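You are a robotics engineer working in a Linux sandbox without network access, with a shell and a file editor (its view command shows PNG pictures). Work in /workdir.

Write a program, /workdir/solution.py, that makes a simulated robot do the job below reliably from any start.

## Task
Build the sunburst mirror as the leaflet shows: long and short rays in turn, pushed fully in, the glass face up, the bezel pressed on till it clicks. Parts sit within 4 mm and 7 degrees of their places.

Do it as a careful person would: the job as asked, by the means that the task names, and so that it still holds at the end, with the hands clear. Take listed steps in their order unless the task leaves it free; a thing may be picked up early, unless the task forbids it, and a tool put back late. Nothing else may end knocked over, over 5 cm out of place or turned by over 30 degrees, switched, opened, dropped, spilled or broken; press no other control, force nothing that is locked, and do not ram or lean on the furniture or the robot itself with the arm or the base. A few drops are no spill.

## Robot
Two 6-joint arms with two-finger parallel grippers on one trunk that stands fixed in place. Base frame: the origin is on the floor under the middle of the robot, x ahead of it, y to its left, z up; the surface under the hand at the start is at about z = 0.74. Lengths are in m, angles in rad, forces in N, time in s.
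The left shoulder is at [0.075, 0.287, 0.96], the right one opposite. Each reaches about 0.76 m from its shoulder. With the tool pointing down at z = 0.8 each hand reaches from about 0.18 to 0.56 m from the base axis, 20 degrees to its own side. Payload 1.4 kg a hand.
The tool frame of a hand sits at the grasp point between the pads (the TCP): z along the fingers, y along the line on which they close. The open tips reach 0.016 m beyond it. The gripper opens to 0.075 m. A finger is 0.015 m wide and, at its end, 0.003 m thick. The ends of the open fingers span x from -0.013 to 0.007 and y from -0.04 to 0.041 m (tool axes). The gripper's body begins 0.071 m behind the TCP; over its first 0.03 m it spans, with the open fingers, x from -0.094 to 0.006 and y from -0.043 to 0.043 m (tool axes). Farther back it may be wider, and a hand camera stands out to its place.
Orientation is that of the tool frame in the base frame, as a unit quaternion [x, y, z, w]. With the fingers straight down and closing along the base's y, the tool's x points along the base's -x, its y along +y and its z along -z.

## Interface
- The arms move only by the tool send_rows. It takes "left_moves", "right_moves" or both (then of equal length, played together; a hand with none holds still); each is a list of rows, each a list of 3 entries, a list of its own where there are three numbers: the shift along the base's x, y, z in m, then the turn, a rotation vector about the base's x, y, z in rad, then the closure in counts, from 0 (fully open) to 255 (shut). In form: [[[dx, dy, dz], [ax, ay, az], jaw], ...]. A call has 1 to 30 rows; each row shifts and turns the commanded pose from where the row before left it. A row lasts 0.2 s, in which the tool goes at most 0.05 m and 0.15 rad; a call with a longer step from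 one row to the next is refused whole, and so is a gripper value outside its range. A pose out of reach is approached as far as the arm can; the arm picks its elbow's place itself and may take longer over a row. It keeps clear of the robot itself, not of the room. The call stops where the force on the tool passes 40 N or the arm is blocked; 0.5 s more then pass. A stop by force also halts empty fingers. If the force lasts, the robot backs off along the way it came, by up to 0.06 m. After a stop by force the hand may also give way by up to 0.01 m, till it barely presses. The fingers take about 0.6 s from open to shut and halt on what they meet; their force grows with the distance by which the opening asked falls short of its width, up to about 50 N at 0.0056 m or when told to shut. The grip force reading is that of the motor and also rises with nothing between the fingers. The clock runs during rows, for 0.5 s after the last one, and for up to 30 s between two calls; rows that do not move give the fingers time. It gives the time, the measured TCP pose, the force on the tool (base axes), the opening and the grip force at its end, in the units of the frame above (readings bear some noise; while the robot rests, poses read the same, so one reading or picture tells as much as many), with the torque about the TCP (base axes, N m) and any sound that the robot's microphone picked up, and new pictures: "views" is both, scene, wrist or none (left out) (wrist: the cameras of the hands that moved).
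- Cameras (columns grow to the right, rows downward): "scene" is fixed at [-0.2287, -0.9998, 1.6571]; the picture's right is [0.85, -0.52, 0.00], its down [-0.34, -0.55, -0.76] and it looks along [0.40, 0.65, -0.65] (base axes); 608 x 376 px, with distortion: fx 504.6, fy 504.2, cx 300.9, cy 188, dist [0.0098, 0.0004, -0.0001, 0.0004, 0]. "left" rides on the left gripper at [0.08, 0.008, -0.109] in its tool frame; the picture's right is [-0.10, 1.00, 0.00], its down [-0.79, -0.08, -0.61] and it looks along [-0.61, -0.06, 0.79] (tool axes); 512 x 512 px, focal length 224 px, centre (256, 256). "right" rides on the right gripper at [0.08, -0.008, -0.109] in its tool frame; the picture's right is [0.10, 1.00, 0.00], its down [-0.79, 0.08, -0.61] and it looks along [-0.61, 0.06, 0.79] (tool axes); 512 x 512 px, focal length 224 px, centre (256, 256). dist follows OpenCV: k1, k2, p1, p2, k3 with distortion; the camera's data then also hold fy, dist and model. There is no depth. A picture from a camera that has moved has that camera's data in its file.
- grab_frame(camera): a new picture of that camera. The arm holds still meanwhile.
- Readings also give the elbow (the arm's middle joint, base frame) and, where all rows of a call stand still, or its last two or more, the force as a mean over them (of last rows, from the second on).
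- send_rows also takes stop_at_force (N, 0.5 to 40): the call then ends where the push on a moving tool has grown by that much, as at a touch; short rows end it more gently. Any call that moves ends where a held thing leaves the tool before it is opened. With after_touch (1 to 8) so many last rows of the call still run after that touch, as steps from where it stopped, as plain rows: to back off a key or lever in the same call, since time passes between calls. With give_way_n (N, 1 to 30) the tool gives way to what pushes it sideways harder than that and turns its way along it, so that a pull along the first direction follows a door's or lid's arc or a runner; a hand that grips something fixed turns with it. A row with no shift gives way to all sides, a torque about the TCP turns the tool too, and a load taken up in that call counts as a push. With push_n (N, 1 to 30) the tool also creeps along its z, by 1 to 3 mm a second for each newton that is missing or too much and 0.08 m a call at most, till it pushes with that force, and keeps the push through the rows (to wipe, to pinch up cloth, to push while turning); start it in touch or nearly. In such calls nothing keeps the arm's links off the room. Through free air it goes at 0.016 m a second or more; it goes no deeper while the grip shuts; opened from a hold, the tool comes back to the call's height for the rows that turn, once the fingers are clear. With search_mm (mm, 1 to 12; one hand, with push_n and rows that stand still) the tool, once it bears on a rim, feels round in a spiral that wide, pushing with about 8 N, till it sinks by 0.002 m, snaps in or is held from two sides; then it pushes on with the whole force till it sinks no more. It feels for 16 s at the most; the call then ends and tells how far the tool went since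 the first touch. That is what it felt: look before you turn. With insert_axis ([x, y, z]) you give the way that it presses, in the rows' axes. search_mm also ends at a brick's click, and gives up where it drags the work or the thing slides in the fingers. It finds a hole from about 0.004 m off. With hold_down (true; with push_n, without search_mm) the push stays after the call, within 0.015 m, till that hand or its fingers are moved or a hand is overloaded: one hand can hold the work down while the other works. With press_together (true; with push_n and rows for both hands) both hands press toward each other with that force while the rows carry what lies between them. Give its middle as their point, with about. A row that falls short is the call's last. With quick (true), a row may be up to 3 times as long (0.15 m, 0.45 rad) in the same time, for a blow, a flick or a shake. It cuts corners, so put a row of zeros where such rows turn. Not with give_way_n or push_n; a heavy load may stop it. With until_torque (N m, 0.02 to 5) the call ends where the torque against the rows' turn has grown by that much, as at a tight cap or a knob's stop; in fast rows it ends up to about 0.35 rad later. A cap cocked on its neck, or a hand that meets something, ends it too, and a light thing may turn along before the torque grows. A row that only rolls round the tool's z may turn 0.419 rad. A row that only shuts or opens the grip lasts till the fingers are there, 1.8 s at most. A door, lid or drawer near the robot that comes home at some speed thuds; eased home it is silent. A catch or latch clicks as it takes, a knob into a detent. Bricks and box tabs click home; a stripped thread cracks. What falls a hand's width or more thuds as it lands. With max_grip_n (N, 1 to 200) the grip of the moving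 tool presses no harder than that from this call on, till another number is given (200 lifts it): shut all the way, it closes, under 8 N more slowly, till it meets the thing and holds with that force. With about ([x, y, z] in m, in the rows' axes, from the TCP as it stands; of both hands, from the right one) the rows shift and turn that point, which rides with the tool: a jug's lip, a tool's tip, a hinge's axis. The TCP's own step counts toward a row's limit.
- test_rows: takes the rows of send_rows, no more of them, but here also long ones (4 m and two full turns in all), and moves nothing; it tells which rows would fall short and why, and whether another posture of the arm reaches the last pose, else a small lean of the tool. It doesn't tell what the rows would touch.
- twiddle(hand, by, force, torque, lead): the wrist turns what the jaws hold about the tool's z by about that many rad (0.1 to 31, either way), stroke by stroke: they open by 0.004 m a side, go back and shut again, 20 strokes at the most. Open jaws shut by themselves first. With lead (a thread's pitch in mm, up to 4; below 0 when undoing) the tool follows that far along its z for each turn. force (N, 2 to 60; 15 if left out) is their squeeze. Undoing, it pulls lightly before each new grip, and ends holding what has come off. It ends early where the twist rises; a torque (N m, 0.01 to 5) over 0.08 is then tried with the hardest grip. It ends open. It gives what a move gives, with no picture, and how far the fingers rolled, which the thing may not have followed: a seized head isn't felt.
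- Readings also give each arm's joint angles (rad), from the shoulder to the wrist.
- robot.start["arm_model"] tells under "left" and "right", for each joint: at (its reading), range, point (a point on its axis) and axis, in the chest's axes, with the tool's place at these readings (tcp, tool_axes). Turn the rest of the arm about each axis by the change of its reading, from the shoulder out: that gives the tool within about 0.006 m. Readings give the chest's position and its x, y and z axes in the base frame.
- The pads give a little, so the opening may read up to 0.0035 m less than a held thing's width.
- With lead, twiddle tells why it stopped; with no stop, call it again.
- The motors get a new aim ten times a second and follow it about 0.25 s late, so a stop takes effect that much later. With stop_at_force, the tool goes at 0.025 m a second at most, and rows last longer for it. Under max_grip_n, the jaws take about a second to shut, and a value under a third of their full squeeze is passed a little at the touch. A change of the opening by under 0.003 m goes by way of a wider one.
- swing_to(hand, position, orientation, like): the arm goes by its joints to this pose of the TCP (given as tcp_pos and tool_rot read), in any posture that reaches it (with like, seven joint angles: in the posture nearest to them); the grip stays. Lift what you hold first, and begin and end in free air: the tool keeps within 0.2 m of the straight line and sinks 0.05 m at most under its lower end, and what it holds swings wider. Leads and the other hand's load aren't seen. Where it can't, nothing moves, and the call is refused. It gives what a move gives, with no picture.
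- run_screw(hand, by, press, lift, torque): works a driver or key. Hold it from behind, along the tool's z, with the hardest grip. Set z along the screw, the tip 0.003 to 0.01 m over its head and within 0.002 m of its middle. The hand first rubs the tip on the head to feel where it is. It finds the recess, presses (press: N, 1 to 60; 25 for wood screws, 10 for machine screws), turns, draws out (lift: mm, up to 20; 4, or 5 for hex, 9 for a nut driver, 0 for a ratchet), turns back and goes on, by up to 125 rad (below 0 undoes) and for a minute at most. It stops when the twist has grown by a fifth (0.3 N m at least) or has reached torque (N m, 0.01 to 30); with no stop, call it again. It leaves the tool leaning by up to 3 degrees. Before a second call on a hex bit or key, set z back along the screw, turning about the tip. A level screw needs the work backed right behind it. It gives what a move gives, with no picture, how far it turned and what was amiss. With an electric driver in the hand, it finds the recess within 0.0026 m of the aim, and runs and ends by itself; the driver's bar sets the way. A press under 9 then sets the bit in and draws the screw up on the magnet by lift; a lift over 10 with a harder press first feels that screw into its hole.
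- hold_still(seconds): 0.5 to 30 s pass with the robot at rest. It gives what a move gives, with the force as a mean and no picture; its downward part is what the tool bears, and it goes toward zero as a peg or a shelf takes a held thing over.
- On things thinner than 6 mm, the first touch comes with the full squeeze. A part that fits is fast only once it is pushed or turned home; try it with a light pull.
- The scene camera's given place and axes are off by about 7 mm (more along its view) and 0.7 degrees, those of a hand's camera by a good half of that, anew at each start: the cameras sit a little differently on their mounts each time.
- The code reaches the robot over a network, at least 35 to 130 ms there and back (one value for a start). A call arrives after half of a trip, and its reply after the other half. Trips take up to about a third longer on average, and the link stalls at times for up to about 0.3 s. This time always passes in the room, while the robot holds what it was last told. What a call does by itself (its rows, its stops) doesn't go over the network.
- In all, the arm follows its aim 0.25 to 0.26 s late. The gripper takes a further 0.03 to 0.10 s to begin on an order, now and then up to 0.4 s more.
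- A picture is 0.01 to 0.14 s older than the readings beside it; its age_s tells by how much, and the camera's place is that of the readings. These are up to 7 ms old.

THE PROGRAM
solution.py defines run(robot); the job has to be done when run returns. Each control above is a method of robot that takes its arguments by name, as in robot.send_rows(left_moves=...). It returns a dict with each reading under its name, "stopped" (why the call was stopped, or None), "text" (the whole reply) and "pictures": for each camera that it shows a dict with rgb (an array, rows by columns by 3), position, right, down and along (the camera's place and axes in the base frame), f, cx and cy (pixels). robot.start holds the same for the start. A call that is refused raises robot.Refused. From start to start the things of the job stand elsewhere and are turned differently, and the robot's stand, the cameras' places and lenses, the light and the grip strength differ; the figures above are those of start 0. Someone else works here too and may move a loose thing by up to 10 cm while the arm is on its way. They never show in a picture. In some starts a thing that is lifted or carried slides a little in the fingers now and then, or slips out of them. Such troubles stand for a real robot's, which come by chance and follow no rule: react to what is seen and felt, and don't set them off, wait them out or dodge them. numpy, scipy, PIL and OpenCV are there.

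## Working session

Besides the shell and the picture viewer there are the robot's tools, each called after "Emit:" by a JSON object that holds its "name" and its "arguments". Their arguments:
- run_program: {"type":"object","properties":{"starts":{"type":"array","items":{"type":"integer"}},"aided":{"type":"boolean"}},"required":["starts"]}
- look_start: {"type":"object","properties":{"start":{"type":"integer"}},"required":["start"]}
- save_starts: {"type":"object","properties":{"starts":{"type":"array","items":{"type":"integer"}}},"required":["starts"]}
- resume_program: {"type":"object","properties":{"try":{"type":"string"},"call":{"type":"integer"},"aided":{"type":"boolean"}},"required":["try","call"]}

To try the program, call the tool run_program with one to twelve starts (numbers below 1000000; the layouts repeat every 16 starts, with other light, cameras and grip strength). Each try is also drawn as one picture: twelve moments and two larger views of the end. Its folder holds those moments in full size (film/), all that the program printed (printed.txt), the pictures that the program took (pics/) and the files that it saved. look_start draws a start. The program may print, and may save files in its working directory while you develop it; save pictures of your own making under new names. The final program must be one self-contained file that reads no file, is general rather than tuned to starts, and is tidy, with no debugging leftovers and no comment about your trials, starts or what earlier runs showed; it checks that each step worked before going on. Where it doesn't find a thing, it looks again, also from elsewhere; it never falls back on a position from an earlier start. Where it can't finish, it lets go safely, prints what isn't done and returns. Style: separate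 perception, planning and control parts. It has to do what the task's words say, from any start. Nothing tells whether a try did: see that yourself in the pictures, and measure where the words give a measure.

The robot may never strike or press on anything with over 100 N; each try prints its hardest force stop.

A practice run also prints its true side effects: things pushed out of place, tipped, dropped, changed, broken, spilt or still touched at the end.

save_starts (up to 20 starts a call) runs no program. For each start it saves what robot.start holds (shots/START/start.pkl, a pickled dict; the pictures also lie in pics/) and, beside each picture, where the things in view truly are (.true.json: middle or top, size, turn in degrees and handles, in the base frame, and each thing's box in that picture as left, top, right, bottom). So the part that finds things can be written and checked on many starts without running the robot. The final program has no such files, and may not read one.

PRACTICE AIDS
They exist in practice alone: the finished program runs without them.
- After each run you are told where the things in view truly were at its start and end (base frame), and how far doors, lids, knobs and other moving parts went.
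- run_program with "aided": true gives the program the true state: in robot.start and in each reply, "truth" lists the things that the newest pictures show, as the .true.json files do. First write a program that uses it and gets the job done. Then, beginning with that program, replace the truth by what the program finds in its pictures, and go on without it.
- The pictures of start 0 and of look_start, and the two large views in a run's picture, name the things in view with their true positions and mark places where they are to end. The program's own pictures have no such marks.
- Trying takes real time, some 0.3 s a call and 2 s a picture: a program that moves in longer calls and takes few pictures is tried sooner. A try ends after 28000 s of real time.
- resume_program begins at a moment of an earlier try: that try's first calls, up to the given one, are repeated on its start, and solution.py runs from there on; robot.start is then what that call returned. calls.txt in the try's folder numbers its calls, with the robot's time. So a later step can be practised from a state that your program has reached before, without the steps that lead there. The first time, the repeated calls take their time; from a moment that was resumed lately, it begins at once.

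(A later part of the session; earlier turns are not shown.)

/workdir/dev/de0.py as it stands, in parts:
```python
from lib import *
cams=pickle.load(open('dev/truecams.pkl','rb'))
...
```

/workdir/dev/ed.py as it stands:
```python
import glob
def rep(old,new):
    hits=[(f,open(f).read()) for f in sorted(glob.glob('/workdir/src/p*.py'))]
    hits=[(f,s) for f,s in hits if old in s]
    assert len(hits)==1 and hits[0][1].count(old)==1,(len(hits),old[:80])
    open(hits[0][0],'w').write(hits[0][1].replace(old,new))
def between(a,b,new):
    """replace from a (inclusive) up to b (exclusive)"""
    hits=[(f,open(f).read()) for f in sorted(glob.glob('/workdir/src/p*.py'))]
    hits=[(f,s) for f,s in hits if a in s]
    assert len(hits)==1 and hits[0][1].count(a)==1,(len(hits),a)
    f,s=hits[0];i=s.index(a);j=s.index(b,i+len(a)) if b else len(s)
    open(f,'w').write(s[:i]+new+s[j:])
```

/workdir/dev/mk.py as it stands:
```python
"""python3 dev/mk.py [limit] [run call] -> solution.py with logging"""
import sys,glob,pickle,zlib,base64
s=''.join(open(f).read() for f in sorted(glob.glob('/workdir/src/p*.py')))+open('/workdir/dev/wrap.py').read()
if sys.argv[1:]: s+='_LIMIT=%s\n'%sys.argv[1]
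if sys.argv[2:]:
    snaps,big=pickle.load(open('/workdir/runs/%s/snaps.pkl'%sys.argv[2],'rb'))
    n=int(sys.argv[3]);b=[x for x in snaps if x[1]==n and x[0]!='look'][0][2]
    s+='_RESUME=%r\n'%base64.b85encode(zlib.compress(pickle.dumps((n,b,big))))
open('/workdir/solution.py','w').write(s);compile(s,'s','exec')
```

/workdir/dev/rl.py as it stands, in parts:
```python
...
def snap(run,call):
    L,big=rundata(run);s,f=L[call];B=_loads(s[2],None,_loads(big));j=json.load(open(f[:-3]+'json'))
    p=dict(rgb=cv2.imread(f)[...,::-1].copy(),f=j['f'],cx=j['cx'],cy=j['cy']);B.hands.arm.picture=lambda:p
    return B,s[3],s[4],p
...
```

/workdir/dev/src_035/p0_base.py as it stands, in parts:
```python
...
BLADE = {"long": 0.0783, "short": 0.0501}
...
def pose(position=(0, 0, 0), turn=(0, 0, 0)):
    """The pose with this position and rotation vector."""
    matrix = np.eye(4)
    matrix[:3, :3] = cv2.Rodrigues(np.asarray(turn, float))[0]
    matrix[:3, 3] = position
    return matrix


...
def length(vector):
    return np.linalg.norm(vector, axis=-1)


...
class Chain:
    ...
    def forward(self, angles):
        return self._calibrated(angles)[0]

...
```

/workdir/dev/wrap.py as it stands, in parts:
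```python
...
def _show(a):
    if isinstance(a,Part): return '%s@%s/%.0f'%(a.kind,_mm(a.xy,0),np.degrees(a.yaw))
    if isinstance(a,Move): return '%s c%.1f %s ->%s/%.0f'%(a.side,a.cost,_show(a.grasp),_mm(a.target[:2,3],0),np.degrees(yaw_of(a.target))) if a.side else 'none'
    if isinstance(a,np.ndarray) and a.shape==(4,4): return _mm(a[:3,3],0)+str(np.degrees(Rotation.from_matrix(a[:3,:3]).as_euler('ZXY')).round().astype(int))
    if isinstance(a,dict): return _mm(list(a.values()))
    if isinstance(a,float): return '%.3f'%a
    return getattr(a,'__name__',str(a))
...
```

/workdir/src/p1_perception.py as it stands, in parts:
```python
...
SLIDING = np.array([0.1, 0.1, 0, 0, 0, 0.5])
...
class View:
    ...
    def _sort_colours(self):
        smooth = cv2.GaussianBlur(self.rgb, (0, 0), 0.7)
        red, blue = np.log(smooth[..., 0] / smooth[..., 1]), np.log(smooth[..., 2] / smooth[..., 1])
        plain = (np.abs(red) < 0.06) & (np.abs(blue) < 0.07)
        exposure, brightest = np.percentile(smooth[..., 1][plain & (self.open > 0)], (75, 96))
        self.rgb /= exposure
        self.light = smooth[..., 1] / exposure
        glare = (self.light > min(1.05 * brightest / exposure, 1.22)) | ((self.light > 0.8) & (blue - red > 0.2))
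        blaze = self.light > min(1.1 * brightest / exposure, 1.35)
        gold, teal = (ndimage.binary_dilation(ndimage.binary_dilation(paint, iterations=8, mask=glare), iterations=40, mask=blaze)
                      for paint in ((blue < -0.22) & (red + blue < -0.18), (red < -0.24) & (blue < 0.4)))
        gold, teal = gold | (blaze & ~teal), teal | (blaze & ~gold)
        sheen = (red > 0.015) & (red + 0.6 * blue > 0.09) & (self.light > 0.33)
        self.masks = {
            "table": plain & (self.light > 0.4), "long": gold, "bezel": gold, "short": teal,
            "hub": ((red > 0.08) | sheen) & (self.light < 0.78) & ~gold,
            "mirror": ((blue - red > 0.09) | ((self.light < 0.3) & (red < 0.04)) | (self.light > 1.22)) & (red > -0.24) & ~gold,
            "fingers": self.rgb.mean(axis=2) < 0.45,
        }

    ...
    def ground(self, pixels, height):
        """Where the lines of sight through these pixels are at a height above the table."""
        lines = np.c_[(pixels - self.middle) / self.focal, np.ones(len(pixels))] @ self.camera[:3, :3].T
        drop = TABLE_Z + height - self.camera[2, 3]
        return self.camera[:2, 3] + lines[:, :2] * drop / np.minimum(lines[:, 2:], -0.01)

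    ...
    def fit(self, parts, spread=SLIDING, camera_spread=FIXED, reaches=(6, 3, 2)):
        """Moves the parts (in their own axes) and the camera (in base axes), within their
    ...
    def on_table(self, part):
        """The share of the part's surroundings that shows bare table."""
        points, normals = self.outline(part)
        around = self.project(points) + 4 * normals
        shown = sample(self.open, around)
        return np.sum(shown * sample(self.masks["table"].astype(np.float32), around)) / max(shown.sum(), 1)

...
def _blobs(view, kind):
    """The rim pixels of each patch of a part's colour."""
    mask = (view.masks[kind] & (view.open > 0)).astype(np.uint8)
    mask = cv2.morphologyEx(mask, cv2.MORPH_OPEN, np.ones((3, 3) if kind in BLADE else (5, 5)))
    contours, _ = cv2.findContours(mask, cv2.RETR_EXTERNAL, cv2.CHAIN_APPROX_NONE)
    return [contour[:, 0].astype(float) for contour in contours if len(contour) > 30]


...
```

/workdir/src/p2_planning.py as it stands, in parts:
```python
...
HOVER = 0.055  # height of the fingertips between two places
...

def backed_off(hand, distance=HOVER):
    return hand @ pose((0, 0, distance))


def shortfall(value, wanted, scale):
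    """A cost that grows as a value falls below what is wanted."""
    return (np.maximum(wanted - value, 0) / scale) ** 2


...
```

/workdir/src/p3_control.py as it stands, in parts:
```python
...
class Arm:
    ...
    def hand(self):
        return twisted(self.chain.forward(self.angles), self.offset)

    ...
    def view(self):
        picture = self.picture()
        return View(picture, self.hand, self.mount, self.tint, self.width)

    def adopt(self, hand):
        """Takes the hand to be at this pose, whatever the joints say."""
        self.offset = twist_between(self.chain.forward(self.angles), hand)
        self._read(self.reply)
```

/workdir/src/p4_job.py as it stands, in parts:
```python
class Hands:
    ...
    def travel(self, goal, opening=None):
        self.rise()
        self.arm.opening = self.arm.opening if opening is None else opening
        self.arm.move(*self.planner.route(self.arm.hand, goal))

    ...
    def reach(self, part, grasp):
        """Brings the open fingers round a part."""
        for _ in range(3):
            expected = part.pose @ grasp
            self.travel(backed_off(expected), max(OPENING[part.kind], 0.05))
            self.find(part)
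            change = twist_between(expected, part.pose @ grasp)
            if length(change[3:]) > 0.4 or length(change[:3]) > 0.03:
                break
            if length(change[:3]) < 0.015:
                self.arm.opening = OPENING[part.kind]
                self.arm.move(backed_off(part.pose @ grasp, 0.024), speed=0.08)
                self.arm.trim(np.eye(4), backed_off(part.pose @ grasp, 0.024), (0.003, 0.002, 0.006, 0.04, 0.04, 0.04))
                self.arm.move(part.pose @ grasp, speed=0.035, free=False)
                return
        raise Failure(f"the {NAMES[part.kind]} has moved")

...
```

View /workdir/dev/m.jpg

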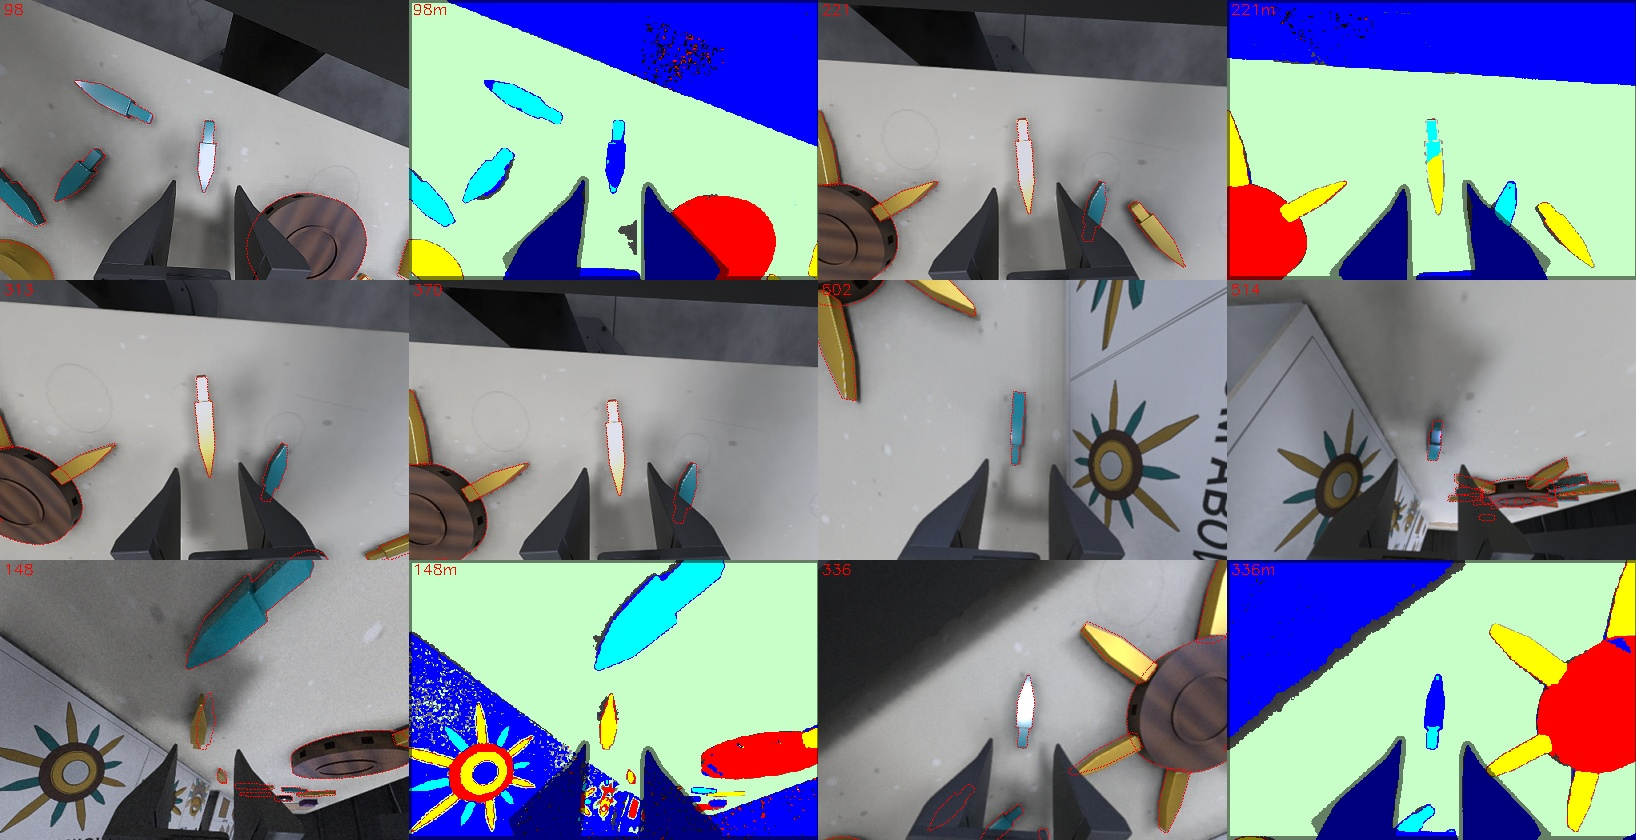

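```bash
cd /workdir/dev; python3 - <<'E'
from ed import *
rep('iterations=40, mask=blaze','iterations=90, mask=blaze')
E
cat > t5.py <<'E'
from rl import *
run,n=sys.argv[1].split(':');B,T,args,p=snap(run,int(n));arm=B.hands.arm;arm.adopt(arm.chain.forward(arm.angles));v=arm.view();eye=v.camera[:3,3];print(_show(arm.hand),eye)
for kind in sys.argv[2:]:
  for rim in _blobs(v,kind):
    G=(_ray_guesses if kind in BLADE else _disc_guesses)(v,kind,rim)
    pts=v.ground(rim,.006);print(kind,rim.mean(0),np.ptp(pts,axis=0)*1e3,len(G))
    for g in G:
        d=length(g.centre-eye);v.fit([g], SLIDING + (0, 0, 0.002, 0, 0, 0), reaches=(8, 4, 2));print('   ',_show(g),'d%.2f sup%.2f shown%.2f table%.2f'%(d,g.support,g.shown,v.on_table(g)))
E
python3 t5.py 034_start32:148 long; cd ..; sed 's#/workdir/src/#/workdir/dev/src_035/#g' dev/lib.py > dev/lib_old.py; sed 's/from lib import/from lib_old import/' dev/de0.py > dev/de0_old.py; python3 dev/de0_old.py | cut -c1-120 | head -16
```

```text
[513 -146 785][ 67   1 -34] [ 0.47 -0.28  0.84]
long [100.76 315.1 ] [8865.27 6963.24] 0
long [244.91 302.09] [117.7  271.99] 0
long [ 33.56 313.71] [12659.99  6008.67] 0
long [399.   291.49] [79.1  68.82] 0
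long [138.28 277.26] [57.15 75.19] 4
    long@[864 98]/72 d0.56 sup0.68 shown1.00 table0.06
    long@[862 97]/73 d0.56 sup0.71 shown1.00 table0.06
    long@[865 90]/-105 d0.56 sup0.71 shown1.00 table0.09
    long@[857 81]/-95 d0.56 sup0.58 shown1.00 table0.02
long [276.06 270.19] [21.88 80.47] 4
    long@[560 101]/78 d0.39 sup0.67 shown1.00 table0.99
    long@[556 85]/81 d0.39 sup0.73 shown1.00 table1.00
    long@[560 98]/-100 d0.39 sup0.70 shown1.00 table1.00
    long@[554 78]/-99 d0.39 sup0.62 shown1.00 table1.00
long [ 91.96 264.99] [552.5  364.91] 0
long [ 27.09 246.36] [69.89 73.43] 4
    long@[868 -111]/-129 d0.46 sup0.42 shown0.88 table0.13
    long@[874 -97]/-125 d0.46 sup0.43 shown0.98 table0.08
    long@[878 -89]/52 d0.46 sup0.47 shown1.00 table0.08
    long@[874 -85]/66 d0.46 sup0.44 shown1.00 table0.05
long [136.29 233.14] [67.41 37.02] 4
    long@[691 -89]/-149 d0.29 sup0.37 shown1.00 table0.01
    long@[686 -98]/-143 d0.29 sup0.22 shown1.00 table0.04
    long@[677 -103]/36 d0.29 sup0.17 shown1.00 table0.06
    long@[688 -94]/34 d0.29 sup0.27 shown1.00 table0.09
long [501.01 222.42] [33.05 50.76] 0
long [ 88.8  205.88] [82.11 62.84] 4
    long@[690 -152]/-145 d0.26 sup0.32 shown1.00 table0.07
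    long@[658 -169]/-146 d0.26 sup0.26 shown1.00 table0.05
    long@[660 -166]/33 d0.26 sup0.20 shown1.00 table0.08
    long@[667 -165]/33 d0.26 sup0.23 shown1.00 table0.07
long [248.62 202.57] [ 46.81 100.48] 4
    long@[539 -105]/67 d0.20 sup0.56 shown1.00 table0.71
    long@[530 -127]/69 d0.20 sup0.39 shown1.00 table0.78
    long@[534 -115]/-114 d0.20 sup0.72 shown1.00 table0.78
    long@[530 -128]/-112 d0.20 sup0.33 shown1.00 table0.79
0 15 [5 4 4 4 4 6 4 2 5 4 3 4 3 3 2] [] []
1 15 [8 3 5 5 4 2 6 3 2 6 4 1 5 6 2] [] []
2 15 [6 3 5 6 5 5 8 2 3 3 4 5 4 4 1] [] [('flip', 'short', np.float64(0.48))]
3 15 [8 4 3 4 4 5 5 5 2 2 3 6 7 5 7] [] []
4 15 [7 5 5 2 2 3 3 6 7 2 8 1 0 3 4] [('short', array([ 0.32, -0.39]))] []
5 15 [5 2 4 3 5 4 1 4 5 4 3 7 1 3 3] [] []
6 15 [8 3 5 3 5 4 3 3 5 3 6 3 2 4 6] [] []
7 15 [7 5 6 7 3 4 1 1 6 5 3 3 3 2 3] [] []
8 15 [7 4 5 3 5 5 5 4 3 2 1 5 3 3 1] [] []
9 15 [7 6 3 4 6 2 2 1 5 5 4 3 4 4 2] [] []
10 15 [5 4 2 2 6 3 5 3 7 3 2 2 4 3 4] [] []
11 15 [7 4 5 3 7 3 4 5 5 4 0 2 4 2 3] [('short', array([ 0.24, -0.46]))] []
12 15 [6 4 6 4 1 3 7 2 1 3 4 3 5 0 3] [('mirror', array([0.56, 0.53]))] []
13 15 [6 2 8 1 7 2 5 3 4 5 3 8 6 4 1] [] [('flip', 'short', np.float64(0.48)), ('flip', 'short', np.float64(0.49))]
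14 15 [6 4 3 3 4 2 5 5 2 3 4 4 2 3 7] [] [('flip', 'long', np.float64(0.4))]
15 15 [5 4 5 5 6 1 5 1 8 7 8 4 3 2 4] [] []
```

```bash
cd /workdir/dev; python3 - <<'E'
from ed import *
rep('''def shortfall(value''','''def poised(hand):
    """The pose from which a hand looks at the place that it is about to reach."""
    upward = hand[2, :3] * (1, 0, 1)
    return hand @ pose(HOVER * upward / length(upward))


def shortfall(value''')
rep('self.travel(backed_off(expected), max(','self.travel(poised(expected), max(')
rep('def backed_off(hand, distance=HOVER):','def backed_off(hand, distance):')
E
grep -n "backed_off(" ../src/*.py | cut -c1-170; python3 pl0.py 2>&1 | tail -18 | cut -c1-260; cd ..; python3 dev/mk.py 1300
```

```text
../src/p2_planning.py:27:def backed_off(hand, distance):
../src/p4_job.py:32:            arm.move(backed_off(hand, lack), speed=0.07)
../src/p4_job.py:89:                self.arm.move(backed_off(part.pose @ grasp, 0.024), speed=0.08)
../src/p4_job.py:90:                self.arm.trim(np.eye(4), backed_off(part.pose @ grasp, 0.024), (0.003, 0.002, 0.006, 0.04, 0.04, 0.04))
../src/p4_job.py:220:            hands.travel(backed_off(hands.arm.hand, max(TABLE_Z + 0.11 - hands.arm.hand[2, 3], 0)), FULL_OPENING)
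0 [0.37 0.  ] front 0.215 5s Ll1.1 Rs0.6 Rl0.6 Ls1.1 Rs1.0 | Lh1.0 Rl0.4 Rl2.7(r0,p-35) Ll6.2 Ll0.4 Ll0.1 Ll1.1(r0,p-35) Ls0.1 Rs0.1 Rs0.1 Rs0.1 Rs0.1 Rs0.1 Lm0.0[0. 0.] Rb0.1[-0.02  0.06]
1 [0.36 0.  ] front 0.170 5s Ls1.7(r0,p-35) Ll1.3 Rs0.4 Rs0.5 | Lh0.0 Ll0.2 Ll0.2 Ll0.4 Ll0.2 Ll1.2 Ll0.6 Ls0.2 Rs0.4 Rs0.2 Rs0.1 Rs0.5 Rs0.4 Lm0.1[0. 0.] Rb0.1[-0.06  0.02]
2 [0.37 0.  ] front 0.220 4s Rs0.9 Ll0.6 Rs0.8 | Lh1.0 Rl1.5 Ll0.4 Ll0.1 Ll0.1 Ll0.5 Ll1.0(r0,p-24) Ls1.0 Ls0.8(r0,p-35) Rs0.4 Rs0.4 Rs0.1 Rs0.7 Lm0.0[0. 0.] Rb0.2[-0.06  0.02]
3 [0.36 0.  ] front 0.170 5s Ls0.5 Ls1.6(r0,p-35) Ll1.0 Ll0.8 Lm1.6 | Lh0.0 Ll0.6(r0,p-24) Ll0.2 Ll0.5(r0,p24) Ll0.4 Ll0.2 Ll0.3 Ls0.4 Rs0.2 Rs0.4 Rs0.1 Rs0.1 Rs2.4(r0,p-35) Lm0.0[0. 0.] Rb0.0[0. 0.]
4 [0.37 0.  ] front 0.215 5s Ls1.2 Ls0.9 Rl1.1 | Lh1.0 Rl0.1 Ll0.2 Ll0.2 Ll0.4 Ll3.2(r10,p-24) Ll0.2 Ls0.1 Ls0.1 Rs3.8(r-10,p-35) Rs0.3 Rs1.0 Rs1.2 Lm0.0[ 0.01 -0.01] Rb0.0[0. 0.]
5 [0.37 0.  ] front 0.225 4s Rl0.5 Rs0.4 Ll0.5 Rs1.4 Ls0.9 | Lh1.7 Rl0.1 Ll0.1 Ll0.1 Ll0.3 Ll0.2 Ll0.4 Ls0.1 Rs0.1 Rs0.4 Rs0.5 Rs0.9(r0,p-24) Rs4.2(r0,p-35) Lm0.9[-0.02  0.  ] Rb0.0[0.01 0.01]
6 [0.36 0.  ] front 0.175 5s Rb0.1 Rs0.3 Rl2.5(r0,p-35) Ll0.6 Rs1.1 Rs1.3(r0,p24) Ls1.4 | Lh0.0 Ll0.1 Ll0.2 Ll0.5(r0,p24) Ll0.4 Ll0.1 Ll0.2 Ls0.4 Rs0.5 Rs0.1 Rs0.1 Rs0.1 Rs2.7(r-10,p-35) Lm0.0[0. 0.] Rb0.0[0. 0.]
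7 [0.36 0.  ] front 0.165 5s Rs0.3 Ll0.7 Rs1.1 Ll0.9 Rl1.5 | Rh0.4 Rl0.3 Ll0.6(r0,p-24) Ll0.4 Ll0.2 Ll0.1 Ll0.4 Rs0.6 Rs0.1 Rs0.1 Rs0.1 Rs0.5 Rs0.7 Lm0.9[-0.01  0.01] Rb0.0[-0.01  0.01]
8 [0.37 0.  ] front 0.225 4s Ll2.5 Ll0.8 Rs0.3 Rs1.9 | Lh0.0 Ll0.1 Ll0.1 Ll0.9(r0,p-24) Ll0.1 Ll0.4 Ll0.4 Ls0.4 Rs0.7 Rs0.1 Rs0.4 Rs0.1 Rs0.6(r0,p-24) Lm0.0[0. 0.] Rb0.0[-0.02  0.04]
9 [0.32 0.  ] front 0.120 5s Rs0.5 Ll0.7(r0,p24) Ll5.4(r-20,p0) Rl1.3 | Rh0.2 Rl0.1 Ll0.2 Ll0.9(r0,p-24) Ll0.3 PARKLl5.5(r30,p24) Ll0.3 Ll0.6(r0,p-24) Rs1.1(r0,p24) Rs0.2 Rs0.3 Rs0.2 Rs0.5 Rs1.1(r0,p-24) Lm0.0[0. 0.] Rb0.0[0.   0.04]
10 [0.41 0.  ] front 0.275 4s Ll0.2 Ls3.5(r-20,p0) Rs0.2 Rs1.1(r0,p-24) Rs1.2 | Lh0.0 Ll0.1 Ll0.3 Ll0.5 Ll1.5(r0,p-24) Ll0.9 Ll1.1(r0,p-35) Ls0.1 Rs0.1 Rs0.1 Rs0.1 Rs0.5 Rs1.3 Lm0.0[0. 0.] Rb0.0[0. 0.]
11 [0.36 0.  ] front 0.185 5s Ll0.2 Rs0.7 Ll0.9 Ll0.8 | Lh0.0 Ll0.3 Ll0.1 Ll0.1 Ll0.4 Ll1.3(r0,p24) Ll0.1 Rs0.4 Rs0.4 Rs0.2 Rs0.1 Rs1.8(r0,p24) Rs6.7(r-30,p12) Lm0.0[0. 0.] Rb0.0[0. 0.]
12 [0.41 0.  ] front 0.275 4s Rs1.9(r0,p-35) Rs1.0 Ls0.8 Ls1.0 | Lh1.5 Ll0.6(r0,p-24) Ll0.1 Ll0.2 Ll0.9(r0,p-24) Ll1.2 Ll0.9 Ls0.4 Ls0.1 Rs0.4 Rs0.2 Rs0.1 PARKRs3.6(r-20,p-24) Rs0.2 Lm8.0(r0,p-35)[-0.04  0.04] Rb0.0[0. 0.]
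13 [0.41 0.  ] front 0.280 4s Ll0.7 Rs0.5 Rs0.4 Ll0.6 Rs1.3 | Lh1.5 Ll0.1 Ll0.6 Ll0.4 Ll1.4(r0,p-35) Ll0.2 Ll0.6(r0,p-24) Rs0.4 Rs0.1 Rs0.4 Rs0.4 Rs0.9 Rs0.4 Lm0.1[0. 0.] Rb0.8[-0.01  0.02]
14 [0.36 0.  ] front 0.165 4s Ll1.1(r0,p-24) Ll1.1 Rb1.3 Ll1.5 | Rh1.7 Ll0.2 Ll0.3 Ll0.8 Ll0.4 Ll0.8 Ll0.5 Rs0.1 Rs0.4 Rs0.1 Rs0.1 Rs1.0(r0,p24) Rs2.3(r0,p24) Lm0.0[0. 0.] Rb0.0[0. 0.]
15 [0.4 0. ] front 0.265 4s Rs1.4(r0,p-24) Rs0.5 Rs0.9 Ls0.8 | PARKLl6.0(r20,p0) Lh0.3 Ll0.1 Ll0.1 Ll0.1 Ll0.4 PARKLl9.2(r20,p0) Ll0.1 Ll0.7 Ls0.2 Rs0.4 Rs0.4 Rs0.1 Rs0.1 Rs0.7 Lm0.4[-0.01  0.01] Rb0.0[0. 0.]
```

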